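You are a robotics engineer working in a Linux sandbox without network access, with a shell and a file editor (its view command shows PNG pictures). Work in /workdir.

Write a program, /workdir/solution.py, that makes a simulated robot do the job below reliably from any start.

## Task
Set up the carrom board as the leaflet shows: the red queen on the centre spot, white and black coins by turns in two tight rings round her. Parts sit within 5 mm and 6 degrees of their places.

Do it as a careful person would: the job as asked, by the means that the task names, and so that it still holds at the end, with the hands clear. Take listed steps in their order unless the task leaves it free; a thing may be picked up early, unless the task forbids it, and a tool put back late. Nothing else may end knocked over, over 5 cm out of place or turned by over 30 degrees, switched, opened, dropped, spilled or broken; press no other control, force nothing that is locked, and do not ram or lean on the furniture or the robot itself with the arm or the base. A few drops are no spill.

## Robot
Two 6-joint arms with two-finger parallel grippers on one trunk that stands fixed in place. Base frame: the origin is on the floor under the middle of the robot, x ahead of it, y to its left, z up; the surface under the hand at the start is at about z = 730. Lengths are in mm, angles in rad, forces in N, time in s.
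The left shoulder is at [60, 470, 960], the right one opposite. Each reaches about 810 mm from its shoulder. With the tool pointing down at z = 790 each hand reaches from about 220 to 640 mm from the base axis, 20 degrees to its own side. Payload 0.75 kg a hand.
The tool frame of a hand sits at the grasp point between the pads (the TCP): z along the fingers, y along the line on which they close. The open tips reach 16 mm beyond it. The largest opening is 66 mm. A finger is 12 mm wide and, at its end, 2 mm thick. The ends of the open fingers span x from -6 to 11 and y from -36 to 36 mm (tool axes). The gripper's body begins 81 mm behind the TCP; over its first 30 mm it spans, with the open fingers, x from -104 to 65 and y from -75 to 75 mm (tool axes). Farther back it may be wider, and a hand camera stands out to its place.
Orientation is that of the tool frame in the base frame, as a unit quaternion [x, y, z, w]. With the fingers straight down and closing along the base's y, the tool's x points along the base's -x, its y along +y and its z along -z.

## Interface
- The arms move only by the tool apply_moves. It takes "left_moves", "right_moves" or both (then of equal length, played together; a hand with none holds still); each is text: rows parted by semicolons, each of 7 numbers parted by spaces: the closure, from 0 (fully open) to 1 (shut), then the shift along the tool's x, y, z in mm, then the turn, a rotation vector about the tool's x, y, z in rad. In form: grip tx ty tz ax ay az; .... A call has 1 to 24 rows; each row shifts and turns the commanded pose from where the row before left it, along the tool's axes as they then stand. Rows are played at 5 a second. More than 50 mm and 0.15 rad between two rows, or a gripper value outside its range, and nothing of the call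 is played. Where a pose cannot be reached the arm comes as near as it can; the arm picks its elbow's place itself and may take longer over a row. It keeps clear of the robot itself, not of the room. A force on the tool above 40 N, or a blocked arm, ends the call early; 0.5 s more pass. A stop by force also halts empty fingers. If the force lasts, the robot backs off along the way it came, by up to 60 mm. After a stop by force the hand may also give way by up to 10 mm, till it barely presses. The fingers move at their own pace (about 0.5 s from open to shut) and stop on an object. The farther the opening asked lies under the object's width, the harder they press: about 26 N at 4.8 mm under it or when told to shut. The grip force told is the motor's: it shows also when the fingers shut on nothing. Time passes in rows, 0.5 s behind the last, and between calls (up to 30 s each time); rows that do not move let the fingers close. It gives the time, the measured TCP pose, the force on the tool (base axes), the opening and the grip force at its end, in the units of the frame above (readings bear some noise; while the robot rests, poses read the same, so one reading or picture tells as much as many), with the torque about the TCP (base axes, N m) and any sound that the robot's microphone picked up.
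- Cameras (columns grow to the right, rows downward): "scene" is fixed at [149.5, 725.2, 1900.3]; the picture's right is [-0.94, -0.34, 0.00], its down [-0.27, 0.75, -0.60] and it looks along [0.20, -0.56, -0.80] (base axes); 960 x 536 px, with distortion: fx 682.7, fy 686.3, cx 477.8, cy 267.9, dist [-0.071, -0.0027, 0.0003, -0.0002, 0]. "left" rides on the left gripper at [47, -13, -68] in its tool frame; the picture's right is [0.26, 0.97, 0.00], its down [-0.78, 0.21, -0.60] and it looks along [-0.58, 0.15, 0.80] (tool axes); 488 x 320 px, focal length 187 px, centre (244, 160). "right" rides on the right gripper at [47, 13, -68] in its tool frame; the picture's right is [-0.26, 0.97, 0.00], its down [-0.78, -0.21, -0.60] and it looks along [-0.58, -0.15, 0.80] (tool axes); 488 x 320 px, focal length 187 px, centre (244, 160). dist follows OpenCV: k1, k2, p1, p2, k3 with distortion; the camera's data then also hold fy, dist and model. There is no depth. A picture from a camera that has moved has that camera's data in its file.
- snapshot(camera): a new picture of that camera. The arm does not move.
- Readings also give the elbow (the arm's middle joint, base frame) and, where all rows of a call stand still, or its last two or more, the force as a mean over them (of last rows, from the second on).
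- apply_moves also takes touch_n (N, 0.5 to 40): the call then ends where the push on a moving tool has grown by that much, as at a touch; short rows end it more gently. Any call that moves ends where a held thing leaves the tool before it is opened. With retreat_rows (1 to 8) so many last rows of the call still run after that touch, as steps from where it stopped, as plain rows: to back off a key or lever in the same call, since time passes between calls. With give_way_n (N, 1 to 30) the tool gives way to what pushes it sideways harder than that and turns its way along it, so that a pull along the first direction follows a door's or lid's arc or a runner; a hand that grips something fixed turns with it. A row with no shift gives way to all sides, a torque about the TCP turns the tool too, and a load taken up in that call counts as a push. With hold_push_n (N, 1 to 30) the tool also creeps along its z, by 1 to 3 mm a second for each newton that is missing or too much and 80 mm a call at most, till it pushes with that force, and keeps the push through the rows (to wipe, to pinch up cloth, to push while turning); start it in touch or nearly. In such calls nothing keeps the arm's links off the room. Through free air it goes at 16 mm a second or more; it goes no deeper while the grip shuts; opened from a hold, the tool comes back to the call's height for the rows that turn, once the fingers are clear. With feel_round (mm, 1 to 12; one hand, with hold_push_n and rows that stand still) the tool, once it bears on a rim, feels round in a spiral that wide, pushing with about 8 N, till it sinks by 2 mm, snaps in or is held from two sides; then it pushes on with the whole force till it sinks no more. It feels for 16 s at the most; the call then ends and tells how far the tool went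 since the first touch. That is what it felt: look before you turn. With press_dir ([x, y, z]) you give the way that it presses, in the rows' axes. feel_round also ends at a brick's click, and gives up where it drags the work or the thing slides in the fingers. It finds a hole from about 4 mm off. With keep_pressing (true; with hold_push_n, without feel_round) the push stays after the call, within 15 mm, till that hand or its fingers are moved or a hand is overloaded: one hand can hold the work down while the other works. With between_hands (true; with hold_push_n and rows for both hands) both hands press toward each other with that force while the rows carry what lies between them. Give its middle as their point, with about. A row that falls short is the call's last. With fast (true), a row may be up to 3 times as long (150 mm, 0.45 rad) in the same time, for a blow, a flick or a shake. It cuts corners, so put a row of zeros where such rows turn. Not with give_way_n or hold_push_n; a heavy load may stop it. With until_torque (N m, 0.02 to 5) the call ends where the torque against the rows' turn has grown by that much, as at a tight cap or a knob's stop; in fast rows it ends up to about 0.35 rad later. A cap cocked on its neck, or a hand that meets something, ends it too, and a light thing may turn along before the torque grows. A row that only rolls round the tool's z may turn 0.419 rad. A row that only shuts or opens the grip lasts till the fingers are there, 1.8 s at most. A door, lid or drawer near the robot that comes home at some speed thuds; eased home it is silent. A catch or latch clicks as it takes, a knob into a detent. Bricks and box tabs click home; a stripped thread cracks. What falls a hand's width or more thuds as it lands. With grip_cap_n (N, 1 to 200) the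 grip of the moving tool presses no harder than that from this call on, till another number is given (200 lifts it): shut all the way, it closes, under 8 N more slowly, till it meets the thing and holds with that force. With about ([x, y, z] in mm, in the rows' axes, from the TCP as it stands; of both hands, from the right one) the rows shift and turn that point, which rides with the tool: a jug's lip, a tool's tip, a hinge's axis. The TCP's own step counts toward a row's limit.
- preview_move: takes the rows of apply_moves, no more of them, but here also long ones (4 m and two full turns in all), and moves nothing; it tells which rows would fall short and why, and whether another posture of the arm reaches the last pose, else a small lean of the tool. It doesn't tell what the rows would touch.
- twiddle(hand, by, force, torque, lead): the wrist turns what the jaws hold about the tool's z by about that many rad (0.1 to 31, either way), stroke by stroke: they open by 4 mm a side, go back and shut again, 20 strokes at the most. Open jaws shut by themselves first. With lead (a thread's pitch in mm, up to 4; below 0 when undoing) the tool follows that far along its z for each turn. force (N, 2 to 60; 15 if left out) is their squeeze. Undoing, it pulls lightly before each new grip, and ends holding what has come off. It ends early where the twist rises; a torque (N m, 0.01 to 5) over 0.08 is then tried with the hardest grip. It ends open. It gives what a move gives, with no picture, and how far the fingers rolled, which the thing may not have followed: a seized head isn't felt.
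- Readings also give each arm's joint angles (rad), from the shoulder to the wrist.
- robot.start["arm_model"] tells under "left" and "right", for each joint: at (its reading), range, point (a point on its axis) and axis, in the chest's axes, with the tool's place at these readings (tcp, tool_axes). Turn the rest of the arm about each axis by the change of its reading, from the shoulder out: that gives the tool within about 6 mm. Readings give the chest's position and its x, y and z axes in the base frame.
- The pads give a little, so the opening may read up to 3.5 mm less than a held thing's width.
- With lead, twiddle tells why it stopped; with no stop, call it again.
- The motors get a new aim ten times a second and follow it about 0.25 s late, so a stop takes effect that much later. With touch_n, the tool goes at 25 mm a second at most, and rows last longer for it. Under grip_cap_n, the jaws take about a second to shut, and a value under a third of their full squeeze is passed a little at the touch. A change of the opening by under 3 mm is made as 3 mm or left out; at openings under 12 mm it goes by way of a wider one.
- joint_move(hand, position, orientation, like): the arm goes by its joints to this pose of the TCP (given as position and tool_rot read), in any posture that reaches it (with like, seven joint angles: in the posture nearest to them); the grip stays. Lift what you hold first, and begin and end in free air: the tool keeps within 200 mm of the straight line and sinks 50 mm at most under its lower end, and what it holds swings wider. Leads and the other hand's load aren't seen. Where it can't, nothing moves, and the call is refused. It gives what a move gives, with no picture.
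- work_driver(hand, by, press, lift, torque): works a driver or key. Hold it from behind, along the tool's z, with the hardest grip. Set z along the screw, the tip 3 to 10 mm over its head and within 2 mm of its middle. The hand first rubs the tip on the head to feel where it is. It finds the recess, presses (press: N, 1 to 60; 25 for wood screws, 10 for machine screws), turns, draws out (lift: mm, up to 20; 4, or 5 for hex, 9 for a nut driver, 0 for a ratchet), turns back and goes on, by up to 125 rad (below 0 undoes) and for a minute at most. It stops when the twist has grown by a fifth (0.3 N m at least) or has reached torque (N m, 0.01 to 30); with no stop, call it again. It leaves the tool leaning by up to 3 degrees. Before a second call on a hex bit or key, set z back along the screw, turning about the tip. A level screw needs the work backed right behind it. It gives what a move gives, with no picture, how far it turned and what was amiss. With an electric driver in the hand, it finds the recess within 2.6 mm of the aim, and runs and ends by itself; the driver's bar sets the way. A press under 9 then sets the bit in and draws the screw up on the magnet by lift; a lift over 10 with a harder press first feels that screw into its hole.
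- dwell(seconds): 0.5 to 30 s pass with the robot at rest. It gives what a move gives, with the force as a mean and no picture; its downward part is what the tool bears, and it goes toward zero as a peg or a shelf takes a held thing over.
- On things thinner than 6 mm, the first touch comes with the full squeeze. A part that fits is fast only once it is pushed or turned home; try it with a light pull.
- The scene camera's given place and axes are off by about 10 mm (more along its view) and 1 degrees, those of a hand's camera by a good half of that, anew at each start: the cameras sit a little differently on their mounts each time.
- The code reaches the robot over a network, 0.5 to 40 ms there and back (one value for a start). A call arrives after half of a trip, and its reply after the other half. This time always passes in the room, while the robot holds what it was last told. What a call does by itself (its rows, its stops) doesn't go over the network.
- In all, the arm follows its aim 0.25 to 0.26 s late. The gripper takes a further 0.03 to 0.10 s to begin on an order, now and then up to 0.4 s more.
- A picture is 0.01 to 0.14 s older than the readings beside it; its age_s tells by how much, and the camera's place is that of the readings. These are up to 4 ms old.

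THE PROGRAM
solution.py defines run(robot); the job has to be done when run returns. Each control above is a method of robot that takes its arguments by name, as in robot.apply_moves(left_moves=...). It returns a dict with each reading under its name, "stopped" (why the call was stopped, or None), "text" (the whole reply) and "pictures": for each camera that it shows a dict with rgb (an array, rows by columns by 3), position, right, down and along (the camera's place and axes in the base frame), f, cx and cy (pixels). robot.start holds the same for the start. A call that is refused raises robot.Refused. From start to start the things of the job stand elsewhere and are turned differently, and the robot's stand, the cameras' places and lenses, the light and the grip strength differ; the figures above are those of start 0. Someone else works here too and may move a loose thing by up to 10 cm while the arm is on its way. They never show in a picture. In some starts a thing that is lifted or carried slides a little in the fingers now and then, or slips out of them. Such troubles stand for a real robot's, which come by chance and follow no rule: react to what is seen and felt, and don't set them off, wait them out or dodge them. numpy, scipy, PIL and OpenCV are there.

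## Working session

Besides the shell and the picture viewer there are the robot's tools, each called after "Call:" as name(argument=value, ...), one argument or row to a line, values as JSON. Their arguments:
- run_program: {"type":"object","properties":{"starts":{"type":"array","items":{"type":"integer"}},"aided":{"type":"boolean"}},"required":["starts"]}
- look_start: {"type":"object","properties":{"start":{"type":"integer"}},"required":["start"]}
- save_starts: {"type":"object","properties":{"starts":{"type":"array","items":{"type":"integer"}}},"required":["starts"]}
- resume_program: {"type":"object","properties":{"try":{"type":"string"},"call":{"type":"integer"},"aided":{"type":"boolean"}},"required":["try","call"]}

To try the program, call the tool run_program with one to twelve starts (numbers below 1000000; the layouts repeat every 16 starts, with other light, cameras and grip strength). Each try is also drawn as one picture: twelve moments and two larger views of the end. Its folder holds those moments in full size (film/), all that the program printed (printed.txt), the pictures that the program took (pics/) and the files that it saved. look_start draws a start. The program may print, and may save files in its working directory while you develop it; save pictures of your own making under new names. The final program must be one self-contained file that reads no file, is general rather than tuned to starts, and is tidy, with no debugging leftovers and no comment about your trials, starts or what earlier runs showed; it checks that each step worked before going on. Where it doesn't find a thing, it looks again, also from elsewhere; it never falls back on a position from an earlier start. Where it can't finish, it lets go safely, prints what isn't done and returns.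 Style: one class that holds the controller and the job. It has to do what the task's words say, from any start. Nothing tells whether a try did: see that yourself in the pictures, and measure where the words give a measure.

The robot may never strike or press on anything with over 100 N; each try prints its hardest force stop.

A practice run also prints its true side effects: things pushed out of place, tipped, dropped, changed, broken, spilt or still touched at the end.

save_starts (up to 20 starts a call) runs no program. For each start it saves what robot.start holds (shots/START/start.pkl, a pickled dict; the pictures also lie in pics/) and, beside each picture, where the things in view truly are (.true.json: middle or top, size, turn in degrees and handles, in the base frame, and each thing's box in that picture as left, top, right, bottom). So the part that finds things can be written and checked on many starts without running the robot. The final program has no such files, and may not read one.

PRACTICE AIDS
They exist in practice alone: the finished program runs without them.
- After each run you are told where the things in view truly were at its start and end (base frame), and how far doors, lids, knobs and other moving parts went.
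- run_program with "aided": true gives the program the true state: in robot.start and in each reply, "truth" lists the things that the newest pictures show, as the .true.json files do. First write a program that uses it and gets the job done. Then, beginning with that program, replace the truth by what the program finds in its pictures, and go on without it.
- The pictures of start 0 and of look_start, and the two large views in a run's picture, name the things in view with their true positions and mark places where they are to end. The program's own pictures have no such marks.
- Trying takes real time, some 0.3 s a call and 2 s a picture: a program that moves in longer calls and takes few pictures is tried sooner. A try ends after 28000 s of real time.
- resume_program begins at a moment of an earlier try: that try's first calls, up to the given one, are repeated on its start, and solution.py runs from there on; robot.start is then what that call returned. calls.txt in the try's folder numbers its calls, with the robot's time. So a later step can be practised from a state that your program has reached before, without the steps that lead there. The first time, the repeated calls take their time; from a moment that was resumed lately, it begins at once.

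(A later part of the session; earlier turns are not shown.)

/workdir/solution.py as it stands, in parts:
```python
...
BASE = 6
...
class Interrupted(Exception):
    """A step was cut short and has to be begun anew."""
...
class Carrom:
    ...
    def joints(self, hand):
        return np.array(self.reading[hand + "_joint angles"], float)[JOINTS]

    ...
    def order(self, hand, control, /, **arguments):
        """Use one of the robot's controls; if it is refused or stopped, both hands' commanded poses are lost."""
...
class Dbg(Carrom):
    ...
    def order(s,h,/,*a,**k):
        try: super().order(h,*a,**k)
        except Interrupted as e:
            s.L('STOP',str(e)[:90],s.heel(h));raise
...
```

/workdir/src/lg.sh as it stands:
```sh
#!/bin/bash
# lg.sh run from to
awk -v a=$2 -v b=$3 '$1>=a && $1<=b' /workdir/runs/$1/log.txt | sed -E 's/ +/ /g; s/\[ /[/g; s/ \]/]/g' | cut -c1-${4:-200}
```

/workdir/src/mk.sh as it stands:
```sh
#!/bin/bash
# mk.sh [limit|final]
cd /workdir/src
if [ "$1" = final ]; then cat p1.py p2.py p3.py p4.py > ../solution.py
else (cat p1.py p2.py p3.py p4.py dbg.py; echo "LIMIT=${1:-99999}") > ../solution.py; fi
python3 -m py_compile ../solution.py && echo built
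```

Call:
run_program(
  starts=[137,136,22,13,201,202,217,214],
)

```text
start 137: the program ran to its end; ended at 968 s after 765 calls; force stops 0; side effects: none; picture: runs/033_start137/film.png
truly, at the start (base frame, mm): carrom board middle [638.0, -97.0, 744.0], turned -90.0 degrees; red queen middle [664.0, 314.0, 740.0], turned -12.0 degrees; white carrom coin middle [455.0, 295.0, 740.0], turned -12.0 degrees; white carrom coin middle [505.0, 288.0, 740.0], turned -12.0 degrees; white carrom coin middle [556.0, 276.0, 740.0], turned -12.0 degrees; white carrom coin middle [603.0, 268.0, 740.0], turned -12.0 degrees; white carrom coin middle [654.0, 253.0, 740.0], turned -12.0 degrees; white carrom coin middle [469.0, 355.0, 740.0], turned -12.0 degrees; white carrom coin middle [519.0, 344.0, 740.0], turned -12.0 degrees; white carrom coin middle [566.0, 332.0, 740.0], turned -12.0 degrees; white carrom coin middle [617.0, 324.0, 740.0], turned -12.0 degrees; black carrom coin middle [452.0, -516.0, 740.0], turned 8.0 degrees; black carrom coin middle [506.0, -506.0, 740.0], turned 8.0 degrees; black carrom coin middle [555.0, -498.0, 740.0], turned 8.0 degrees; black carrom coin middle [603.0, -489.0, 740.0], turned 8.0 degrees; black carrom coin middle [652.0, -484.0, 740.0], turned 8.0 degrees
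truly, at the end (base frame, mm): carrom board middle [639.0, -96.0, 744.0], turned -90.0 degrees; red queen middle [639.0, -96.0, 748.0], turned -51.0 degrees; white carrom coin middle [625.0, -70.0, 748.0], turned -23.0 degrees; white carrom coin middle [671.0, -96.0, 748.0], turned -33.0 degrees; white carrom coin middle [701.0, -96.0, 748.0], turned -64.0 degrees; white carrom coin middle [577.0, -97.0, 748.0], turned -39.0 degrees; white carrom coin middle [670.0, -43.0, 748.0], turned -60.0 degrees; white carrom coin middle [608.0, -151.0, 748.0], turned -22.0 degrees; white carrom coin middle [610.0, -44.0, 748.0], turned -34.0 degrees; white carrom coin middle [671.0, -151.0, 748.0], turned -45.0 degrees; white carrom coin middle [623.0, -123.0, 748.0], turned -45.0 degrees; black carrom coin middle [609.0, -95.0, 748.0], turned 25.0 degrees; black carrom coin middle [686.0, -124.0, 748.0], turned 20.0 degrees; black carrom coin middle [640.0, -149.0, 748.0], turned 39.0 degrees; black carrom coin middle [686.0, -70.0, 748.0], turned 26.0 degrees; black carrom coin middle [593.0, -123.0, 748.0], turned 53.0 degrees
The board is set up; no coin is more than 1.6 mm off.
calls 765 real 640 err w0.2 b0.9 b1.6 b1.5 w0.7 w1.1 w0.8 w1.4 r0.4 b1.2 b1.0 b1.4 b1.6 w1.0 w0.9 w1.5 b0.3 b0.8 w1.2 | search52 search54 2

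start 136: the program ran to its end; ended at 887 s after 696 calls; force stops 0; side effects: none; picture: runs/033_start136/film.png
truly, at the start (base frame, mm): carrom board middle [588.0, -147.0, 744.0], turned -90.0 degrees; red queen middle [594.0, 253.0, 740.0], turned -6.0 degrees; white carrom coin middle [388.0, 210.0, 740.0], turned -6.0 degrees; white carrom coin middle [438.0, 209.0, 740.0], turned -6.0 degrees; white carrom coin middle [491.0, 203.0, 740.0], turned -6.0 degrees; white carrom coin middle [538.0, 201.0, 740.0], turned -6.0 degrees; white carrom coin middle [591.0, 192.0, 740.0], turned -6.0 degrees; white carrom coin middle [395.0, 271.0, 740.0], turned -6.0 degrees; white carrom coin middle [446.0, 266.0, 740.0], turned -6.0 degrees; white carrom coin middle [494.0, 260.0, 740.0], turned -6.0 degrees; white carrom coin middle [546.0, 258.0, 740.0], turned -6.0 degrees; black carrom coin middle [373.0, -541.0, 740.0], turned 2.0 degrees; black carrom coin middle [428.0, -537.0, 740.0], turned 2.0 degrees; black carrom coin middle [478.0, -535.0, 740.0], turned 2.0 degrees; black carrom coin middle [526.0, -531.0, 740.0], turned 2.0 degrees; black carrom coin middle [575.0, -531.0, 740.0], turned 2.0 degrees
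truly, at the end (base frame, mm): carrom board middle [589.0, -146.0, 744.0], turned -90.0 degrees; red queen middle [589.0, -146.0, 748.0], turned -45.0 degrees; white carrom coin middle [559.0, -199.0, 748.0], turned -11.0 degrees; white carrom coin middle [528.0, -145.0, 748.0], turned -10.0 degrees; white carrom coin middle [574.0, -120.0, 748.0], turned -24.0 degrees; white carrom coin middle [558.0, -92.0, 748.0], turned -29.0 degrees; white carrom coin middle [621.0, -92.0, 748.0], turned -41.0 degrees; white carrom coin middle [620.0, -199.0, 748.0], turned -20.0 degrees; white carrom coin middle [574.0, -173.0, 748.0], turned -20.0 degrees; white carrom coin middle [620.0, -146.0, 748.0], turned -26.0 degrees; white carrom coin middle [650.0, -145.0, 748.0], turned -39.0 degrees; black carrom coin middle [590.0, -200.0, 748.0], turned 14.0 degrees; black carrom coin middle [558.0, -145.0, 748.0], turned 18.0 degrees; black carrom coin middle [635.0, -172.0, 748.0], turned 30.0 degrees; black carrom coin middle [590.0, -92.0, 748.0], turned 37.0 degrees; black carrom coin middle [635.0, -118.0, 748.0], turned 36.0 degrees
The board is set up; no coin is more than 2.0 mm off.
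calls 696 real 600 err w1.3 b1.2 b0.9 b0.8 w1.0 w0.9 w0.4 w0.2 r0.4 b0.5 b0.3 b1.1 b1.5 w0.5 w2.0 w0.7 b0.9 b0.7 w0.9 | search52 search54 2

start 22: the program ran to its end; ended at 899 s after 709 calls; force stops 0; side effects: none; picture: runs/033_start22/film.png
truly, at the start (base frame, mm): carrom board middle [590.0, -82.0, 744.0], turned -90.0 degrees; red queen middle [609.0, 306.0, 740.0], turned 0.0 degrees; white carrom coin middle [408.0, 244.0, 740.0], turned 0.0 degrees; white carrom coin middle [458.0, 248.0, 740.0], turned 0.0 degrees; white carrom coin middle [511.0, 246.0, 740.0], turned 0.0 degrees; white carrom coin middle [558.0, 249.0, 740.0], turned 0.0 degrees; white carrom coin middle [612.0, 246.0, 740.0], turned 0.0 degrees; white carrom coin middle [409.0, 305.0, 740.0], turned 0.0 degrees; white carrom coin middle [461.0, 305.0, 740.0], turned 0.0 degrees; white carrom coin middle [509.0, 304.0, 740.0], turned 0.0 degrees; white carrom coin middle [561.0, 307.0, 740.0], turned 0.0 degrees; black carrom coin middle [399.0, -514.0, 740.0], turned 8.0 degrees; black carrom coin middle [453.0, -504.0, 740.0], turned 8.0 degrees; black carrom coin middle [502.0, -496.0, 740.0], turned 8.0 degrees; black carrom coin middle [549.0, -487.0, 740.0], turned 8.0 degrees; black carrom coin middle [598.0, -482.0, 740.0], turned 8.0 degrees
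truly, at the end (base frame, mm): carrom board middle [591.0, -81.0, 744.0], turned -90.0 degrees; red queen middle [591.0, -82.0, 748.0], turned -40.0 degrees; white carrom coin middle [623.0, -136.0, 748.0], turned -5.0 degrees; white carrom coin middle [529.0, -81.0, 748.0], turned 5.0 degrees; white carrom coin middle [622.0, -81.0, 748.0], turned -22.0 degrees; white carrom coin middle [561.0, -28.0, 748.0], turned -34.0 degrees; white carrom coin middle [623.0, -28.0, 748.0], turned -47.0 degrees; white carrom coin middle [560.0, -135.0, 748.0], turned -8.0 degrees; white carrom coin middle [576.0, -109.0, 748.0], turned -16.0 degrees; white carrom coin middle [577.0, -55.0, 748.0], turned -22.0 degrees; white carrom coin middle [654.0, -82.0, 748.0], turned -45.0 degrees; black carrom coin middle [606.0, -108.0, 748.0], turned 19.0 degrees; black carrom coin middle [545.0, -55.0, 748.0], turned 24.0 degrees; black carrom coin middle [592.0, -136.0, 748.0], turned 30.0 degrees; black carrom coin middle [592.0, -28.0, 748.0], turned 37.0 degrees; black carrom coin middle [638.0, -55.0, 748.0], turned 32.0 degrees
The board is set up; no coin is more than 2.0 mm off.
calls 709 real 581 err w1.5 b0.6 b0.5 b1.4 w1.6 w1.1 w0.7 w1.7 r0.7 b1.1 b0.6 b1.8 b0.6 w0.8 w0.5 w2.0 b0.8 b1.6 w0.4 | search52 search54 2

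start 13: the program ran to its end; ended at 868 s after 692 calls; force stops 0; side effects: none; picture: runs/033_start13/film.png
truly, at the start (base frame, mm): carrom board middle [538.0, -97.0, 744.0], turned -90.0 degrees; red queen middle [542.0, 298.0, 740.0], turned -9.0 degrees; white carrom coin middle [333.0, 267.0, 740.0], turned -9.0 degrees; white carrom coin middle [384.0, 263.0, 740.0], turned -9.0 degrees; white carrom coin middle [436.0, 254.0, 740.0], turned -9.0 degrees; white carrom coin middle [483.0, 249.0, 740.0], turned -9.0 degrees; white carrom coin middle [535.0, 238.0, 740.0], turned -9.0 degrees; white carrom coin middle [344.0, 327.0, 740.0], turned -9.0 degrees; white carrom coin middle [395.0, 319.0, 740.0], turned -9.0 degrees; white carrom coin middle [442.0, 311.0, 740.0], turned -9.0 degrees; white carrom coin middle [493.0, 306.0, 740.0], turned -9.0 degrees; black carrom coin middle [357.0, -496.0, 740.0], turned 5.0 degrees; black carrom coin middle [411.0, -489.0, 740.0], turned 5.0 degrees; black carrom coin middle [460.0, -485.0, 740.0], turned 5.0 degrees; black carrom coin middle [508.0, -479.0, 740.0], turned 5.0 degrees; black carrom coin middle [558.0, -476.0, 740.0], turned 5.0 degrees
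truly, at the end (base frame, mm): carrom board middle [538.0, -97.0, 744.0], turned -90.0 degrees; red queen middle [538.0, -97.0, 748.0], turned -46.0 degrees; white carrom coin middle [568.0, -151.0, 748.0], turned -19.0 degrees; white carrom coin middle [524.0, -122.0, 748.0], turned -23.0 degrees; white carrom coin middle [569.0, -97.0, 748.0], turned -35.0 degrees; white carrom coin middle [600.0, -96.0, 748.0], turned -43.0 degrees; white carrom coin middle [569.0, -42.0, 748.0], turned -45.0 degrees; white carrom coin middle [477.0, -96.0, 748.0], turned -24.0 degrees; white carrom coin middle [523.0, -70.0, 748.0], turned -29.0 degrees; white carrom coin middle [507.0, -43.0, 748.0], turned -43.0 degrees; white carrom coin middle [507.0, -150.0, 748.0], turned -42.0 degrees; black carrom coin middle [553.0, -124.0, 748.0], turned 7.0 degrees; black carrom coin middle [492.0, -69.0, 748.0], turned 20.0 degrees; black carrom coin middle [554.0, -69.0, 748.0], turned 22.0 degrees; black carrom coin middle [584.0, -69.0, 748.0], turned 23.0 degrees; black carrom coin middle [492.0, -124.0, 748.0], turned 36.0 degrees
The board is set up; no coin is more than 1.3 mm off.
calls 692 real 568 err w1.3 b0.8 b0.7 b1.2 w0.7 w1.0 w0.1 w0.4 r0.4 b0.8 b0.9 b1.0 b0.8 w1.0 w0.8 w0.9 b0.5 b0.1 w1.2 | search52 search54 2

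start 201: the program ran to its end; ended at 933 s after 732 calls; force stops 0; side effects: none; picture: runs/033_start201/film.png
truly, at the start (base frame, mm): carrom board middle [638.0, -97.0, 744.0], turned -90.0 degrees; red queen middle [664.0, 314.0, 740.0], turned -12.0 degrees; white carrom coin middle [455.0, 295.0, 740.0], turned -12.0 degrees; white carrom coin middle [505.0, 288.0, 740.0], turned -12.0 degrees; white carrom coin middle [556.0, 276.0, 740.0], turned -12.0 degrees; white carrom coin middle [603.0, 268.0, 740.0], turned -12.0 degrees; white carrom coin middle [654.0, 253.0, 740.0], turned -12.0 degrees; white carrom coin middle [469.0, 355.0, 740.0], turned -12.0 degrees; white carrom coin middle [519.0, 344.0, 740.0], turned -12.0 degrees; white carrom coin middle [566.0, 332.0, 740.0], turned -12.0 degrees; white carrom coin middle [617.0, 324.0, 740.0], turned -12.0 degrees; black carrom coin middle [452.0, -516.0, 740.0], turned 8.0 degrees; black carrom coin middle [506.0, -506.0, 740.0], turned 8.0 degrees; black carrom coin middle [555.0, -498.0, 740.0], turned 8.0 degrees; black carrom coin middle [603.0, -489.0, 740.0], turned 8.0 degrees; black carrom coin middle [652.0, -484.0, 740.0], turned 8.0 degrees
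truly, at the end (base frame, mm): carrom board middle [640.0, -95.0, 744.0], turned -90.0 degrees; red queen middle [640.0, -95.0, 748.0], turned -46.0 degrees; white carrom coin middle [579.0, -95.0, 748.0], turned -22.0 degrees; white carrom coin middle [670.0, -149.0, 748.0], turned -30.0 degrees; white carrom coin middle [625.0, -68.0, 748.0], turned -38.0 degrees; white carrom coin middle [608.0, -42.0, 748.0], turned -40.0 degrees; white carrom coin middle [671.0, -40.0, 748.0], turned -59.0 degrees; white carrom coin middle [609.0, -148.0, 748.0], turned -24.0 degrees; white carrom coin middle [625.0, -121.0, 748.0], turned -36.0 degrees; white carrom coin middle [672.0, -96.0, 748.0], turned -54.0 degrees; white carrom coin middle [702.0, -95.0, 748.0], turned -68.0 degrees; black carrom coin middle [594.0, -123.0, 748.0], turned 35.0 degrees; black carrom coin middle [655.0, -121.0, 748.0], turned 36.0 degrees; black carrom coin middle [610.0, -96.0, 748.0], turned 39.0 degrees; black carrom coin middle [641.0, -41.0, 748.0], turned 29.0 degrees; black carrom coin middle [687.0, -68.0, 748.0], turned 34.0 degrees
The board is set up; no coin is more than 2.5 mm off.
calls 732 real 638 err w2.5 b1.8 b1.4 b2.2 w1.3 w0.9 w1.7 w0.7 r0.3 b1.0 b1.7 b1.0 b0.7 w1.0 w0.8 w0.5 b0.7 b0.6 w0.5 | search52 search56 2

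start 202: the program ran to its end; ended at 901 s after 695 calls; force stops 0; side effects: none; picture: runs/033_start202/film.png
truly, at the start (base frame, mm): carrom board middle [538.0, -97.0, 744.0], turned -90.0 degrees; red queen middle [545.0, 291.0, 740.0], turned 1.0 degrees; white carrom coin middle [344.0, 225.0, 740.0], turned 1.0 degrees; white carrom coin middle [395.0, 230.0, 740.0], turned 1.0 degrees; white carrom coin middle [447.0, 230.0, 740.0], turned 1.0 degrees; white carrom coin middle [495.0, 232.0, 740.0], turned 1.0 degrees; white carrom coin middle [548.0, 230.0, 740.0], turned 1.0 degrees; white carrom coin middle [345.0, 287.0, 740.0], turned 1.0 degrees; white carrom coin middle [396.0, 287.0, 740.0], turned 1.0 degrees; white carrom coin middle [445.0, 287.0, 740.0], turned 1.0 degrees; white carrom coin middle [496.0, 290.0, 740.0], turned 1.0 degrees; black carrom coin middle [329.0, -533.0, 740.0], turned 7.0 degrees; black carrom coin middle [383.0, -524.0, 740.0], turned 7.0 degrees; black carrom coin middle [433.0, -518.0, 740.0], turned 7.0 degrees; black carrom coin middle [480.0, -510.0, 740.0], turned 7.0 degrees; black carrom coin middle [530.0, -506.0, 740.0], turned 7.0 degrees
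truly, at the end (base frame, mm): carrom board middle [538.0, -97.0, 744.0], turned -90.0 degrees; red queen middle [538.0, -97.0, 748.0], turned -38.0 degrees; white carrom coin middle [476.0, -98.0, 748.0], turned 0.0 degrees; white carrom coin middle [508.0, -151.0, 748.0], turned -11.0 degrees; white carrom coin middle [570.0, -95.0, 748.0], turned -23.0 degrees; white carrom coin middle [509.0, -43.0, 748.0], turned -45.0 degrees; white carrom coin middle [570.0, -43.0, 748.0], turned -39.0 degrees; white carrom coin middle [569.0, -151.0, 748.0], turned -4.0 degrees; white carrom coin middle [522.0, -123.0, 748.0], turned -21.0 degrees; white carrom coin middle [522.0, -70.0, 748.0], turned -37.0 degrees; white carrom coin middle [600.0, -97.0, 748.0], turned -37.0 degrees; black carrom coin middle [509.0, -97.0, 748.0], turned 7.0 degrees; black carrom coin middle [538.0, -151.0, 748.0], turned 12.0 degrees; black carrom coin middle [553.0, -71.0, 748.0], turned 23.0 degrees; black carrom coin middle [491.0, -124.0, 748.0], turned 24.0 degrees; black carrom coin middle [586.0, -70.0, 748.0], turned 37.0 degrees
Beginning anew: a black coin is no longer where it was seen.
The board is set up; no coin is more than 2.1 mm off.
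calls 695 real 598 err w1.1 b1.3 b0.6 b0.2 w0.4 w1.7 w2.1 w0.9 r0.5 b0.8 b0.3 b1.2 b0.9 w1.1 w0.9 w0.6 b0.6 b0.6 w0.4 | search52 search54 recover399 search404 4

start 217: the program ran to its end; ended at 983 s after 787 calls; force stops 0; side effects: none; picture: runs/033_start217/film.png
truly, at the start (base frame, mm): carrom board middle [638.0, -97.0, 744.0], turned -90.0 degrees; red queen middle [664.0, 314.0, 740.0], turned -12.0 degrees; white carrom coin middle [455.0, 295.0, 740.0], turned -12.0 degrees; white carrom coin middle [505.0, 288.0, 740.0], turned -12.0 degrees; white carrom coin middle [556.0, 276.0, 740.0], turned -12.0 degrees; white carrom coin middle [603.0, 268.0, 740.0], turned -12.0 degrees; white carrom coin middle [654.0, 253.0, 740.0], turned -12.0 degrees; white carrom coin middle [469.0, 355.0, 740.0], turned -12.0 degrees; white carrom coin middle [519.0, 344.0, 740.0], turned -12.0 degrees; white carrom coin middle [566.0, 332.0, 740.0], turned -12.0 degrees; white carrom coin middle [617.0, 324.0, 740.0], turned -12.0 degrees; black carrom coin middle [452.0, -516.0, 740.0], turned 8.0 degrees; black carrom coin middle [506.0, -506.0, 740.0], turned 8.0 degrees; black carrom coin middle [555.0, -498.0, 740.0], turned 8.0 degrees; black carrom coin middle [603.0, -489.0, 740.0], turned 8.0 degrees; black carrom coin middle [652.0, -484.0, 740.0], turned 8.0 degrees
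truly, at the end (base frame, mm): carrom board middle [639.0, -96.0, 744.0], turned -90.0 degrees; red queen middle [639.0, -97.0, 748.0], turned -46.0 degrees; white carrom coin middle [670.0, -148.0, 748.0], turned -25.0 degrees; white carrom coin middle [624.0, -123.0, 748.0], turned -30.0 degrees; white carrom coin middle [624.0, -69.0, 748.0], turned -40.0 degrees; white carrom coin middle [608.0, -43.0, 748.0], turned -41.0 degrees; white carrom coin middle [671.0, -41.0, 748.0], turned -61.0 degrees; white carrom coin middle [578.0, -96.0, 748.0], turned -24.0 degrees; white carrom coin middle [609.0, -149.0, 748.0], turned -37.0 degrees; white carrom coin middle [671.0, -97.0, 748.0], turned -49.0 degrees; white carrom coin middle [703.0, -94.0, 748.0], turned -71.0 degrees; black carrom coin middle [655.0, -123.0, 748.0], turned 22.0 degrees; black carrom coin middle [593.0, -69.0, 748.0], turned 37.0 degrees; black carrom coin middle [657.0, -68.0, 748.0], turned 24.0 degrees; black carrom coin middle [687.0, -68.0, 748.0], turned 15.0 degrees; black carrom coin middle [641.0, -150.0, 748.0], turned 57.0 degrees
Beginning anew: a black coin is no longer where it was seen.
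The board is set up; no coin is more than 2.9 mm off.
calls 787 real 653 err w1.7 b2.4 b1.4 b2.4 w2.9 w0.6 w1.1 w0.9 r0.3 b0.9 b0.3 b0.9 b0.5 w0.5 w0.5 w1.4 b1.0 b1.2 w0.7 | search52 search54 drag196 recover714 4

start 214: the program ran to its end; ended at 926 s after 713 calls; force stops 0; side effects: none; picture: runs/033_start214/film.png
truly, at the start (base frame, mm): carrom board middle [590.0, -82.0, 744.0], turned -90.0 degrees; red queen middle [609.0, 306.0, 740.0], turned 0.0 degrees; white carrom coin middle [408.0, 244.0, 740.0], turned 0.0 degrees; white carrom coin middle [458.0, 248.0, 740.0], turned 0.0 degrees; white carrom coin middle [511.0, 246.0, 740.0], turned 0.0 degrees; white carrom coin middle [558.0, 249.0, 740.0], turned 0.0 degrees; white carrom coin middle [612.0, 246.0, 740.0], turned 0.0 degrees; white carrom coin middle [409.0, 305.0, 740.0], turned 0.0 degrees; white carrom coin middle [461.0, 305.0, 740.0], turned 0.0 degrees; white carrom coin middle [509.0, 304.0, 740.0], turned 0.0 degrees; white carrom coin middle [561.0, 307.0, 740.0], turned 0.0 degrees; black carrom coin middle [399.0, -514.0, 740.0], turned 8.0 degrees; black carrom coin middle [453.0, -504.0, 740.0], turned 8.0 degrees; black carrom coin middle [502.0, -496.0, 740.0], turned 8.0 degrees; black carrom coin middle [549.0, -487.0, 740.0], turned 8.0 degrees; black carrom coin middle [598.0, -482.0, 740.0], turned 8.0 degrees
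truly, at the end (base frame, mm): carrom board middle [590.0, -81.0, 744.0], turned -90.0 degrees; red queen middle [590.0, -82.0, 748.0], turned -40.0 degrees; white carrom coin middle [622.0, -136.0, 748.0], turned -4.0 degrees; white carrom coin middle [576.0, -108.0, 748.0], turned -21.0 degrees; white carrom coin middle [562.0, -28.0, 748.0], turned -25.0 degrees; white carrom coin middle [653.0, -82.0, 748.0], turned -44.0 degrees; white carrom coin middle [560.0, -135.0, 748.0], turned -38.0 degrees; white carrom coin middle [530.0, -82.0, 748.0], turned -8.0 degrees; white carrom coin middle [577.0, -55.0, 748.0], turned -15.0 degrees; white carrom coin middle [620.0, -82.0, 748.0], turned -23.0 degrees; white carrom coin middle [622.0, -28.0, 748.0], turned -45.0 degrees; black carrom coin middle [606.0, -109.0, 748.0], turned 22.0 degrees; black carrom coin middle [545.0, -56.0, 748.0], turned 29.0 degrees; black carrom coin middle [637.0, -108.0, 748.0], turned 34.0 degrees; black carrom coin middle [591.0, -29.0, 748.0], turned 37.0 degrees; black carrom coin middle [638.0, -55.0, 748.0], turned 32.0 degrees
Beginning anew: a black coin is no longer where it was seen.
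The board is set up; no coin is more than 1.6 mm off.
calls 713 real 620 err w0.5 b0.6 b1.2 b0.5 w1.0 w1.5 w1.6 w1.2 r0.9 b0.3 b1.2 b0.3 b1.0 w0.5 w0.4 w0.8 b0.9 b0.8 w0.3 | search52 search54 recover105 3
```

```bash
cd /workdir/src; cat > x_stop.py <<'E'

class Exp(Dbg):
    def play(s,hand,rows):
        if not hasattr(s,'rng'): s.rng=np.random.default_rng(int(abs(s.state[BASE,3]+s.joints('left')[0]*7)*1000));s.forced=0
        if s.held[hand] and len(rows)>11 and s.phase in('lay','aside') and s.rng.random()<0.25 and s.forced<7:
            s.forced+=1;k=int(s.rng.integers(2,min(24,len(rows)-4)));drop=s.rng.random()<0.75
            super().play(hand,rows[:k])
            s.ev.append('STOP%s%d'%('d'*drop,s.robot.n))
            if drop: s.opening[hand]=40
            closure=1-s.opening[hand]/66
            lines=[" ".join(f"{v:.6f}" for v in (closure,*row)) for row in rows[k:k+6]]
            try: s.order(hand,s.robot.apply_moves,touch_n=0.5,**{hand+'_moves':';'.join(lines)})
            finally: s.knocks=0
            s.command[hand]=None
            raise Interrupted('no stop came')
        super().play(hand,rows)
Dbg=Exp
E
./mk.sh 2000; cat x_stop.py >> ../solution.py
```

```text
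built
```

Call:
run_program(
  starts=[137,136,22,13,202,34],
)

```text
start 137: the program ran to its end; ended at 1477 s after 1184 calls; force stops 0; side effects: none; picture: runs/034_start137/film.png
truly, at the start (base frame, mm): carrom board middle [638.0, -97.0, 744.0], turned -90.0 degrees; red queen middle [664.0, 314.0, 740.0], turned -12.0 degrees; white carrom coin middle [455.0, 295.0, 740.0], turned -12.0 degrees; white carrom coin middle [505.0, 288.0, 740.0], turned -12.0 degrees; white carrom coin middle [556.0, 276.0, 740.0], turned -12.0 degrees; white carrom coin middle [603.0, 268.0, 740.0], turned -12.0 degrees; white carrom coin middle [654.0, 253.0, 740.0], turned -12.0 degrees; white carrom coin middle [469.0, 355.0, 740.0], turned -12.0 degrees; white carrom coin middle [519.0, 344.0, 740.0], turned -12.0 degrees; white carrom coin middle [566.0, 332.0, 740.0], turned -12.0 degrees; white carrom coin middle [617.0, 324.0, 740.0], turned -12.0 degrees; black carrom coin middle [452.0, -516.0, 740.0], turned 8.0 degrees; black carrom coin middle [506.0, -506.0, 740.0], turned 8.0 degrees; black carrom coin middle [555.0, -498.0, 740.0], turned 8.0 degrees; black carrom coin middle [603.0, -489.0, 740.0], turned 8.0 degrees; black carrom coin middle [652.0, -484.0, 740.0], turned 8.0 degrees
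truly, at the end (base frame, mm): carrom board middle [639.0, -96.0, 744.0], turned -90.0 degrees; red queen middle [639.0, -97.0, 748.0], turned -81.0 degrees; white carrom coin middle [672.0, -149.0, 748.0], turned -68.0 degrees; white carrom coin middle [671.0, -42.0, 748.0], turned -86.0 degrees; white carrom coin middle [702.0, -95.0, 748.0], turned -16.0 degrees; white carrom coin middle [625.0, -70.0, 748.0], turned 21.0 degrees; white carrom coin middle [609.0, -150.0, 748.0], turned -28.0 degrees; white carrom coin middle [577.0, -97.0, 748.0], turned -75.0 degrees; white carrom coin middle [623.0, -123.0, 748.0], turned -74.0 degrees; white carrom coin middle [672.0, -96.0, 748.0], turned -93.0 degrees; white carrom coin middle [608.0, -42.0, 748.0], turned -83.0 degrees; black carrom coin middle [609.0, -96.0, 748.0], turned 30.0 degrees; black carrom coin middle [687.0, -123.0, 748.0], turned 23.0 degrees; black carrom coin middle [639.0, -152.0, 748.0], turned 37.0 degrees; black carrom coin middle [686.0, -70.0, 748.0], turned 17.0 degrees; black carrom coin middle [593.0, -124.0, 748.0], turned 48.0 degrees
Beginning anew: the left arm: stopped in row 1 (left hand): the force on the tool changed by as much as was asked; the commanded pose now lies on the row's line, as far along as the tool got.
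Beginning anew: the fingers missed a white coin.
Beginning anew: a white coin is no longer where it was seen.
Beginning anew: the right arm: stopped in row 1 (right hand): the force on the tool changed by as much as was asked; the commanded pose now lies on the row's line, as far along as the tool got.
Beginning anew: the left arm: stopped in row 1 (left hand): the force on the tool changed by as much as was asked; the commanded pose now lies on the row's line, as far along as the tool got.
Beginning anew: the right arm: stopped in row 1 (right hand): the force on the tool changed by as much as was asked; the commanded pose now lies on the row's line, as far along as the tool got.
Beginning anew: the left arm: a move fell short.
Beginning anew: the right arm: stopped in row 1 (right hand): the force on the tool changed by as much as was asked; the commanded pose now lies on the row's line, as far along as the tool got.
Beginning anew: the fingers did not get down round a white coin.
Beginning anew: a white coin is no longer where it was seen.
Beginning anew: the fingers did not get down round a white coin.
Beginning anew: the fingers did not get down round a white coin.
Beginning anew: the fingers missed a white coin.
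Beginning anew: the left arm: stopped in row 2 (left hand): the held thing left the tool; the commanded pose is now the measured one.
The board is set up; no coin is more than 2.2 mm off.
calls 1184 real 926 err w1.9 b0.2 b2.2 b1.1 w1.9 w1.4 w1.7 w0.9 r0.1 b1.6 b1.0 b0.2 b1.9 w1.1 w0.6 w1.9 b0.5 b2.1 w0.4 | search52 search54 STOPd69 recover70 search77 recover94 recover277 search282 STOPd318 recover319 STOPd362 recover363 STOPd448 recover449 29

start 136: the program ran to its end; ended at 1033 s after 823 calls; force stops 0; side effects: none; picture: runs/034_start136/film.png
truly, at the start (base frame, mm): carrom board middle [588.0, -147.0, 744.0], turned -90.0 degrees; red queen middle [594.0, 253.0, 740.0], turned -6.0 degrees; white carrom coin middle [388.0, 210.0, 740.0], turned -6.0 degrees; white carrom coin middle [438.0, 209.0, 740.0], turned -6.0 degrees; white carrom coin middle [491.0, 203.0, 740.0], turned -6.0 degrees; white carrom coin middle [538.0, 201.0, 740.0], turned -6.0 degrees; white carrom coin middle [591.0, 192.0, 740.0], turned -6.0 degrees; white carrom coin middle [395.0, 271.0, 740.0], turned -6.0 degrees; white carrom coin middle [446.0, 266.0, 740.0], turned -6.0 degrees; white carrom coin middle [494.0, 260.0, 740.0], turned -6.0 degrees; white carrom coin middle [546.0, 258.0, 740.0], turned -6.0 degrees; black carrom coin middle [373.0, -541.0, 740.0], turned 2.0 degrees; black carrom coin middle [428.0, -537.0, 740.0], turned 2.0 degrees; black carrom coin middle [478.0, -535.0, 740.0], turned 2.0 degrees; black carrom coin middle [526.0, -531.0, 740.0], turned 2.0 degrees; black carrom coin middle [575.0, -531.0, 740.0], turned 2.0 degrees
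truly, at the end (base frame, mm): carrom board middle [590.0, -145.0, 744.0], turned -90.0 degrees; red queen middle [590.0, -145.0, 748.0], turned -42.0 degrees; white carrom coin middle [621.0, -199.0, 748.0], turned -13.0 degrees; white carrom coin middle [575.0, -172.0, 748.0], turned -40.0 degrees; white carrom coin middle [622.0, -144.0, 748.0], turned -28.0 degrees; white carrom coin middle [652.0, -146.0, 748.0], turned -37.0 degrees; white carrom coin middle [621.0, -91.0, 748.0], turned -42.0 degrees; white carrom coin middle [529.0, -146.0, 748.0], turned -7.0 degrees; white carrom coin middle [575.0, -118.0, 748.0], turned -33.0 degrees; white carrom coin middle [560.0, -92.0, 748.0], turned -29.0 degrees; white carrom coin middle [558.0, -198.0, 748.0], turned 173.0 degrees; black carrom coin middle [544.0, -172.0, 748.0], turned 21.0 degrees; black carrom coin middle [544.0, -119.0, 748.0], turned 22.0 degrees; black carrom coin middle [636.0, -171.0, 748.0], turned 33.0 degrees; black carrom coin middle [591.0, -90.0, 748.0], turned 12.0 degrees; black carrom coin middle [637.0, -117.0, 748.0], turned 37.0 degrees
Beginning anew: the right arm: stopped in row 1 (right hand): the force on the tool changed by as much as was asked; the commanded pose now lies on the row's line, as far along as the tool got.
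Beginning anew: the right arm: stopped in row 1 (right hand): the force on the tool changed by as much as was asked; the commanded pose now lies on the row's line, as far along as the tool got.
Beginning anew: the left arm: stopped in row 1 (left hand): the force on the tool changed by as much as was asked; the commanded pose now lies on the row's line, as far along as the tool got.
Beginning anew: the right arm: stopped in row 1 (right hand): the force on the tool changed by as much as was asked; the commanded pose now lies on the row's line, as far along as the tool got.
Beginning anew: the fingers did not get down round a white coin.
Beginning anew: the right arm: stopped in row 1 (right hand): the force on the tool changed by as much as was asked; the commanded pose now lies on the row's line, as far along as the tool got.
Beginning anew: the right arm: stopped in row 3 (right hand): the force on the tool changed by as much as was asked; the commanded pose now lies on the row's line, as far along as the tool got.
Beginning anew: the right arm: stopped in row 1 (right hand): the force on the tool changed by as much as was asked; the commanded pose now lies on the row's line, as far along as the tool got.
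The board is set up; no coin is more than 1.8 mm off.
calls 823 real 585 err w0.3 b1.0 b1.8 b0.4 w1.0 w0.4 w1.4 w0.5 r0.4 b0.3 b0.4 b0.8 b0.5 w0.2 w0.5 w0.7 b0.2 b0.6 w1.6 | search52 search54 STOPd83 recover84 STOPd151 recover152 STOPd217 recover218 STOP251 recover252 recover286 STOPd318 recover319 STOPd375 18

start 22: the program ran to its end; ended at 933 s after 737 calls; force stops 0; side effects: none; picture: runs/034_start22/film.png
truly, at the start (base frame, mm): carrom board middle [590.0, -82.0, 744.0], turned -90.0 degrees; red queen middle [609.0, 306.0, 740.0], turned 0.0 degrees; white carrom coin middle [408.0, 244.0, 740.0], turned 0.0 degrees; white carrom coin middle [458.0, 248.0, 740.0], turned 0.0 degrees; white carrom coin middle [511.0, 246.0, 740.0], turned 0.0 degrees; white carrom coin middle [558.0, 249.0, 740.0], turned 0.0 degrees; white carrom coin middle [612.0, 246.0, 740.0], turned 0.0 degrees; white carrom coin middle [409.0, 305.0, 740.0], turned 0.0 degrees; white carrom coin middle [461.0, 305.0, 740.0], turned 0.0 degrees; white carrom coin middle [509.0, 304.0, 740.0], turned 0.0 degrees; white carrom coin middle [561.0, 307.0, 740.0], turned 0.0 degrees; black carrom coin middle [399.0, -514.0, 740.0], turned 8.0 degrees; black carrom coin middle [453.0, -504.0, 740.0], turned 8.0 degrees; black carrom coin middle [502.0, -496.0, 740.0], turned 8.0 degrees; black carrom coin middle [549.0, -487.0, 740.0], turned 8.0 degrees; black carrom coin middle [598.0, -482.0, 740.0], turned 8.0 degrees
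truly, at the end (base frame, mm): carrom board middle [591.0, -81.0, 744.0], turned -90.0 degrees; red queen middle [591.0, -81.0, 748.0], turned -40.0 degrees; white carrom coin middle [529.0, -83.0, 748.0], turned -5.0 degrees; white carrom coin middle [576.0, -108.0, 748.0], turned -7.0 degrees; white carrom coin middle [560.0, -28.0, 748.0], turned -24.0 degrees; white carrom coin middle [653.0, -82.0, 748.0], turned -43.0 degrees; white carrom coin middle [623.0, -27.0, 748.0], turned -40.0 degrees; white carrom coin middle [623.0, -137.0, 748.0], turned -15.0 degrees; white carrom coin middle [577.0, -54.0, 748.0], turned -1.0 degrees; white carrom coin middle [622.0, -82.0, 748.0], turned -25.0 degrees; white carrom coin middle [561.0, -135.0, 748.0], turned -28.0 degrees; black carrom coin middle [606.0, -108.0, 748.0], turned 15.0 degrees; black carrom coin middle [546.0, -55.0, 748.0], turned 27.0 degrees; black carrom coin middle [591.0, -136.0, 748.0], turned 32.0 degrees; black carrom coin middle [591.0, -28.0, 748.0], turned 35.0 degrees; black carrom coin middle [639.0, -55.0, 748.0], turned 32.0 degrees
Beginning anew: the left arm: stopped in row 1 (left hand): the force on the tool changed by as much as was asked; the commanded pose now lies on the row's line, as far along as the tool got.
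Beginning anew: the right arm: stopped in row 2 (right hand): the force on the tool changed by as much as was asked; the commanded pose now lies on the row's line, as far along as the tool got.
Beginning anew: a white coin is no longer where it was seen.
The board is set up; no coin is more than 2.6 mm off.
calls 737 real 527 err w1.3 b1.4 b0.3 b2.6 w1.1 w0.3 w0.1 w1.4 r0.5 b2.2 b1.3 b0.7 b0.1 w0.7 w0.9 w2.1 b0.9 b1.3 w1.3 | search52 search54 STOPd327 recover328 STOPd570 recover571 recover689 7

start 13: the program ran to its end; ended at 992 s after 791 calls; force stops 0; side effects: none; picture: runs/034_start13/film.png
truly, at the start (base frame, mm): carrom board middle [538.0, -97.0, 744.0], turned -90.0 degrees; red queen middle [542.0, 298.0, 740.0], turned -9.0 degrees; white carrom coin middle [333.0, 267.0, 740.0], turned -9.0 degrees; white carrom coin middle [384.0, 263.0, 740.0], turned -9.0 degrees; white carrom coin middle [436.0, 254.0, 740.0], turned -9.0 degrees; white carrom coin middle [483.0, 249.0, 740.0], turned -9.0 degrees; white carrom coin middle [535.0, 238.0, 740.0], turned -9.0 degrees; white carrom coin middle [344.0, 327.0, 740.0], turned -9.0 degrees; white carrom coin middle [395.0, 319.0, 740.0], turned -9.0 degrees; white carrom coin middle [442.0, 311.0, 740.0], turned -9.0 degrees; white carrom coin middle [493.0, 306.0, 740.0], turned -9.0 degrees; black carrom coin middle [357.0, -496.0, 740.0], turned 5.0 degrees; black carrom coin middle [411.0, -489.0, 740.0], turned 5.0 degrees; black carrom coin middle [460.0, -485.0, 740.0], turned 5.0 degrees; black carrom coin middle [508.0, -479.0, 740.0], turned 5.0 degrees; black carrom coin middle [558.0, -476.0, 740.0], turned 5.0 degrees
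truly, at the end (base frame, mm): carrom board middle [538.0, -97.0, 744.0], turned -90.0 degrees; red queen middle [538.0, -97.0, 748.0], turned -51.0 degrees; white carrom coin middle [569.0, -151.0, 748.0], turned -12.0 degrees; white carrom coin middle [523.0, -124.0, 748.0], turned -25.0 degrees; white carrom coin middle [569.0, -97.0, 748.0], turned -36.0 degrees; white carrom coin middle [600.0, -97.0, 748.0], turned -38.0 degrees; white carrom coin middle [569.0, -44.0, 748.0], turned -45.0 degrees; white carrom coin middle [476.0, -97.0, 748.0], turned -22.0 degrees; white carrom coin middle [524.0, -71.0, 748.0], turned -29.0 degrees; white carrom coin middle [508.0, -44.0, 748.0], turned -46.0 degrees; white carrom coin middle [508.0, -150.0, 748.0], turned -44.0 degrees; black carrom coin middle [491.0, -70.0, 748.0], turned 11.0 degrees; black carrom coin middle [555.0, -124.0, 748.0], turned 17.0 degrees; black carrom coin middle [554.0, -70.0, 748.0], turned 12.0 degrees; black carrom coin middle [584.0, -71.0, 748.0], turned 23.0 degrees; black carrom coin middle [508.0, -96.0, 748.0], turned 37.0 degrees
Beginning anew: the right arm: stopped in row 1 (right hand): the force on the tool changed by as much as was asked; the commanded pose now lies on the row's line, as far along as the tool got.
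Beginning anew: the right arm: stopped in row 1 (right hand): the force on the tool changed by as much as was asked; the commanded pose now lies on the row's line, as far along as the tool got.
Beginning anew: the left arm: stopped in row 1 (left hand): the force on the tool changed by as much as was asked; the commanded pose now lies on the row's line, as far along as the tool got.
Beginning anew: the left arm: stopped in row 1 (left hand): the force on the tool changed by as much as was asked; the commanded pose now lies on the row's line, as far along as the tool got.
Beginning anew: the right arm: stopped in row 1 (right hand): the force on the tool changed by as much as was asked; the commanded pose now lies on the row's line, as far along as the tool got.
Beginning anew: the left arm: stopped in row 1 (left hand): the force on the tool changed by as much as was asked; the commanded pose now lies on the row's line, as far along as the tool got.
Beginning anew: the right arm: stopped in row 2 (right hand): the force on the tool changed by as much as was asked; the commanded pose now lies on the row's line, as far along as the tool got.
The board is set up; no coin is more than 1.6 mm off.
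calls 791 real 565 err w0.2 b0.8 b1.1 b0.2 w0.6 w0.2 w0.4 w1.2 r0.6 b0.4 b0.9 b0.7 b1.6 w0.4 w1.2 w0.5 b0.6 b0.6 w0.3 | search52 search54 STOPd155 recover156 search163 STOPd239 recover240 STOP279 recover280 STOPd289 recover290 STOPd308 recover309 STOPd555 17

start 202: the program ran to its end; ended at 1024 s after 794 calls; force stops 0; side effects: none; picture: runs/034_start202/film.png
truly, at the start (base frame, mm): carrom board middle [538.0, -97.0, 744.0], turned -90.0 degrees; red queen middle [545.0, 291.0, 740.0], turned 1.0 degrees; white carrom coin middle [344.0, 225.0, 740.0], turned 1.0 degrees; white carrom coin middle [395.0, 230.0, 740.0], turned 1.0 degrees; white carrom coin middle [447.0, 230.0, 740.0], turned 1.0 degrees; white carrom coin middle [495.0, 232.0, 740.0], turned 1.0 degrees; white carrom coin middle [548.0, 230.0, 740.0], turned 1.0 degrees; white carrom coin middle [345.0, 287.0, 740.0], turned 1.0 degrees; white carrom coin middle [396.0, 287.0, 740.0], turned 1.0 degrees; white carrom coin middle [445.0, 287.0, 740.0], turned 1.0 degrees; white carrom coin middle [496.0, 290.0, 740.0], turned 1.0 degrees; black carrom coin middle [329.0, -533.0, 740.0], turned 7.0 degrees; black carrom coin middle [383.0, -524.0, 740.0], turned 7.0 degrees; black carrom coin middle [433.0, -518.0, 740.0], turned 7.0 degrees; black carrom coin middle [480.0, -510.0, 740.0], turned 7.0 degrees; black carrom coin middle [530.0, -506.0, 740.0], turned 7.0 degrees
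truly, at the end (base frame, mm): carrom board middle [538.0, -97.0, 744.0], turned -90.0 degrees; red queen middle [538.0, -96.0, 748.0], turned -38.0 degrees; white carrom coin middle [507.0, -150.0, 748.0], turned 2.0 degrees; white carrom coin middle [477.0, -97.0, 748.0], turned -15.0 degrees; white carrom coin middle [569.0, -97.0, 748.0], turned -22.0 degrees; white carrom coin middle [506.0, -44.0, 748.0], turned -59.0 degrees; white carrom coin middle [569.0, -44.0, 748.0], turned -44.0 degrees; white carrom coin middle [569.0, -151.0, 748.0], turned -7.0 degrees; white carrom coin middle [523.0, -122.0, 748.0], turned -16.0 degrees; white carrom coin middle [523.0, -71.0, 748.0], turned -39.0 degrees; white carrom coin middle [600.0, -98.0, 748.0], turned -37.0 degrees; black carrom coin middle [553.0, -124.0, 748.0], turned 2.0 degrees; black carrom coin middle [491.0, -71.0, 748.0], turned 21.0 degrees; black carrom coin middle [554.0, -70.0, 748.0], turned 22.0 degrees; black carrom coin middle [585.0, -70.0, 748.0], turned 35.0 degrees; black carrom coin middle [538.0, -151.0, 748.0], turned 38.0 degrees
Beginning anew: the right arm: stopped in row 1 (right hand): the force on the tool changed by as much as was asked; the commanded pose now lies on the row's line, as far along as the tool got.
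Beginning anew: the right arm: stopped in row 1 (right hand): the force on the tool changed by as much as was asked; the commanded pose now lies on the row's line, as far along as the tool got.
Beginning anew: the left arm: stopped in row 1 (left hand): the force on the tool changed by as much as was asked; the commanded pose now lies on the row's line, as far along as the tool got.
Beginning anew: the right arm: stopped in row 1 (right hand): the force on the tool changed by as much as was asked; the commanded pose now lies on the row's line, as far along as the tool got.
Beginning anew: the right arm: stopped in row 2 (right hand): the force on the tool changed by as much as was asked; the commanded pose now lies on the row's line, as far along as the tool got.
Beginning anew: the left arm: stopped in row 2 (left hand): the force on the tool changed by as much as was asked; the commanded pose now lies on the row's line, as far along as the tool got.
Beginning anew: the left arm: stopped in row 1 (left hand): the force on the tool changed by as much as was asked; the commanded pose now lies on the row's line, as far along as the tool got.
The board is set up; no coin is more than 1.9 mm off.
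calls 794 real 586 err w0.6 b1.1 b1.4 b0.9 w0.2 w1.1 w0.4 w0.5 r0.9 b1.0 b0.7 b0.5 b0.7 w1.9 w0.3 w0.7 b1.3 b0.3 w0.7 | search52 search58 STOPd87 recover88 STOPd152 recover153 STOPd219 recover220 STOP253 recover254 STOPd301 recover302 STOPd343 recover344 16

start 34: the program ran to its end; ended at 1084 s after 866 calls; force stops 0; side effects: none; picture: runs/034_start34/film.png
truly, at the start (base frame, mm): carrom board middle [538.0, -147.0, 744.0], turned -90.0 degrees; red queen middle [546.0, 232.0, 740.0], turned -2.0 degrees; white carrom coin middle [344.0, 175.0, 740.0], turned -2.0 degrees; white carrom coin middle [394.0, 178.0, 740.0], turned -2.0 degrees; white carrom coin middle [447.0, 175.0, 740.0], turned -2.0 degrees; white carrom coin middle [494.0, 176.0, 740.0], turned -2.0 degrees; white carrom coin middle [547.0, 171.0, 740.0], turned -2.0 degrees; white carrom coin middle [346.0, 237.0, 740.0], turned -2.0 degrees; white carrom coin middle [398.0, 235.0, 740.0], turned -2.0 degrees; white carrom coin middle [446.0, 232.0, 740.0], turned -2.0 degrees; white carrom coin middle [498.0, 234.0, 740.0], turned -2.0 degrees; black carrom coin middle [329.0, -538.0, 740.0], turned 1.0 degrees; black carrom coin middle [383.0, -535.0, 740.0], turned 1.0 degrees; black carrom coin middle [433.0, -534.0, 740.0], turned 1.0 degrees; black carrom coin middle [481.0, -531.0, 740.0], turned 1.0 degrees; black carrom coin middle [531.0, -532.0, 740.0], turned 1.0 degrees
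truly, at the end (base frame, mm): carrom board middle [541.0, -144.0, 744.0], turned -90.0 degrees; red queen middle [541.0, -143.0, 748.0], turned -48.0 degrees; white carrom coin middle [510.0, -197.0, 748.0], turned -10.0 degrees; white carrom coin middle [479.0, -145.0, 748.0], turned -24.0 degrees; white carrom coin middle [526.0, -117.0, 748.0], turned -38.0 degrees; white carrom coin middle [510.0, -91.0, 748.0], turned -43.0 degrees; white carrom coin middle [572.0, -90.0, 748.0], turned -47.0 degrees; white carrom coin middle [572.0, -196.0, 748.0], turned -8.0 degrees; white carrom coin middle [525.0, -171.0, 748.0], turned -19.0 degrees; white carrom coin middle [572.0, -144.0, 748.0], turned -40.0 degrees; white carrom coin middle [602.0, -144.0, 748.0], turned -22.0 degrees; black carrom coin middle [541.0, -197.0, 748.0], turned -17.0 degrees; black carrom coin middle [557.0, -170.0, 748.0], turned 22.0 degrees; black carrom coin middle [511.0, -143.0, 748.0], turned 25.0 degrees; black carrom coin middle [494.0, -117.0, 748.0], turned 25.0 degrees; black carrom coin middle [587.0, -170.0, 748.0], turned 35.0 degrees
Beginning anew: the left arm: stopped in row 1 (left hand): the force on the tool changed by as much as was asked; the commanded pose now lies on the row's line, as far along as the tool got.
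Beginning anew: the left arm: stopped in row 1 (left hand): the force on the tool changed by as much as was asked; the commanded pose now lies on the row's line, as far along as the tool got.
Beginning anew: a black coin is no longer where it was seen.
Beginning anew: the left arm: stopped in row 1 (left hand): the force on the tool changed by as much as was asked; the commanded pose now lies on the row's line, as far along as the tool got.
Beginning anew: the right arm: stopped in row 1 (right hand): the force on the tool changed by as much as was asked; the commanded pose now lies on the row's line, as far along as the tool got.
Beginning anew: a black coin is no longer where it was seen.
Beginning anew: the right arm: stopped in row 1 (right hand): the force on the tool changed by as much as was asked; the commanded pose now lies on the row's line, as far along as the tool got.
Beginning anew: the right arm: stopped in row 1 (right hand): the force on the tool changed by as much as was asked; the commanded pose now lies on the row's line, as far along as the tool got.
The board is set up; no coin is more than 1.3 mm off.
calls 866 real 630 err w0.7 b1.0 b0.5 b1.0 w0.6 w0.2 w0.6 w1.2 r0.8 b0.3 b0.7 b1.3 b1.1 w0.4 w0.6 w1.1 b0.5 b0.6 w0.5 | search52 search58 STOPd203 recover204 STOPd389 recover390 recover438 STOP558 recover559 STOPd627 recover628 drag701 recover746 drag751 18
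```

```bash
cd /workdir; ls runs/032_start137/film; python3 -c "
import cv2,numpy as np
a=cv2.imread('runs/032_start137/film.png')[620:980,0:640];b=cv2.imread('runs/033_start137/film.png')[620:980,0:640]
cv2.imwrite('tmp/a.png',np.hstack([cv2.resize(x[60:220,200:420],None,fx=4,fy=4,interpolation=cv2.INTER_CUBIC) for x in(a,b)]))"; grep -n "fell short" runs/034_start137/log.txt | cut -c1-100; n=$(grep "fell short" runs/034_start137/log.txt | head -1 | cut -d' ' -f1); src/lg.sh 034_start137 $((n-10)) $((n+4)) 170
```

```text
00_0s.png
01_159s.png
02_724s.png
03_1360s.png
04_2288s.png
05_3463s.png
06_4723s.png
07_7128s.png
08_8317s.png
09_9705s.png
10_11920s.png
11_13352s.png
925:684 STOP the left arm: a move fell short [-136.6   94.9    3.6]
674 drive l 3 goal [-86.4 519.5 -8.5] err [1.4 0.7 1.5] dq [7 43 -25 0 0 0] lag [3 -3 -14 1 0 -1]
675 look 0 heel [-85. 520.2 -7.] [-37.6 19.] corr [0. 0. 0.]
675 coin [-81.4 516. -8.5] rel [5.4 -1.1 -1.5] sup 0.85
676 opening l 0.0 28.8 24.7
677 drive l 8 goal [-87.4 521.6 14.] err [-0.7 -0.4 -0.6] dq [-5 -64 40 0 0 0] lag [-3 -42 0 -1 -3 1]
677 ASIDE left
679 drive l 28 goal [-139.9 102.7 10.] err [-0. 1.7 -1.2] dq [762 507 -1019 -242 501 495] lag [2 -7 -18 0 7 0]
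680 look 1 heel [-140.2 104. 9.2] [-67.3 17.4] corr [-0.2 -0.4 0.3]
681 drive l 3 goal [-137.2 96.2 0.] err [2.6 -3. 4.2] dq [7 19 0 0 -56 0] lag [2 -2 -3 3 -7 -2]
682 drive l 1 goal [-137.2 96.2 0.] err [2.8 -2.9 4.4] dq [-1 5 0 0 14 0] lag [-2 1 0 -3 14 1]
683 drive l 1 goal [-137.2 96.2 0.] err [2.2 -1. 3.9] dq [-1 5 0 0 14 0] lag [0 4 2 -4 13 1]
684 STOP the left arm: a move fell short [-136.6 94.9 3.6]
684 RECOVER
688 drive r 13 goal [-146.5 71.9 110.] err [0.9 0.9 -0.5] dq [617 304 -641 -115 284 315] lag [4 -7 -16 -5 9 4]
```

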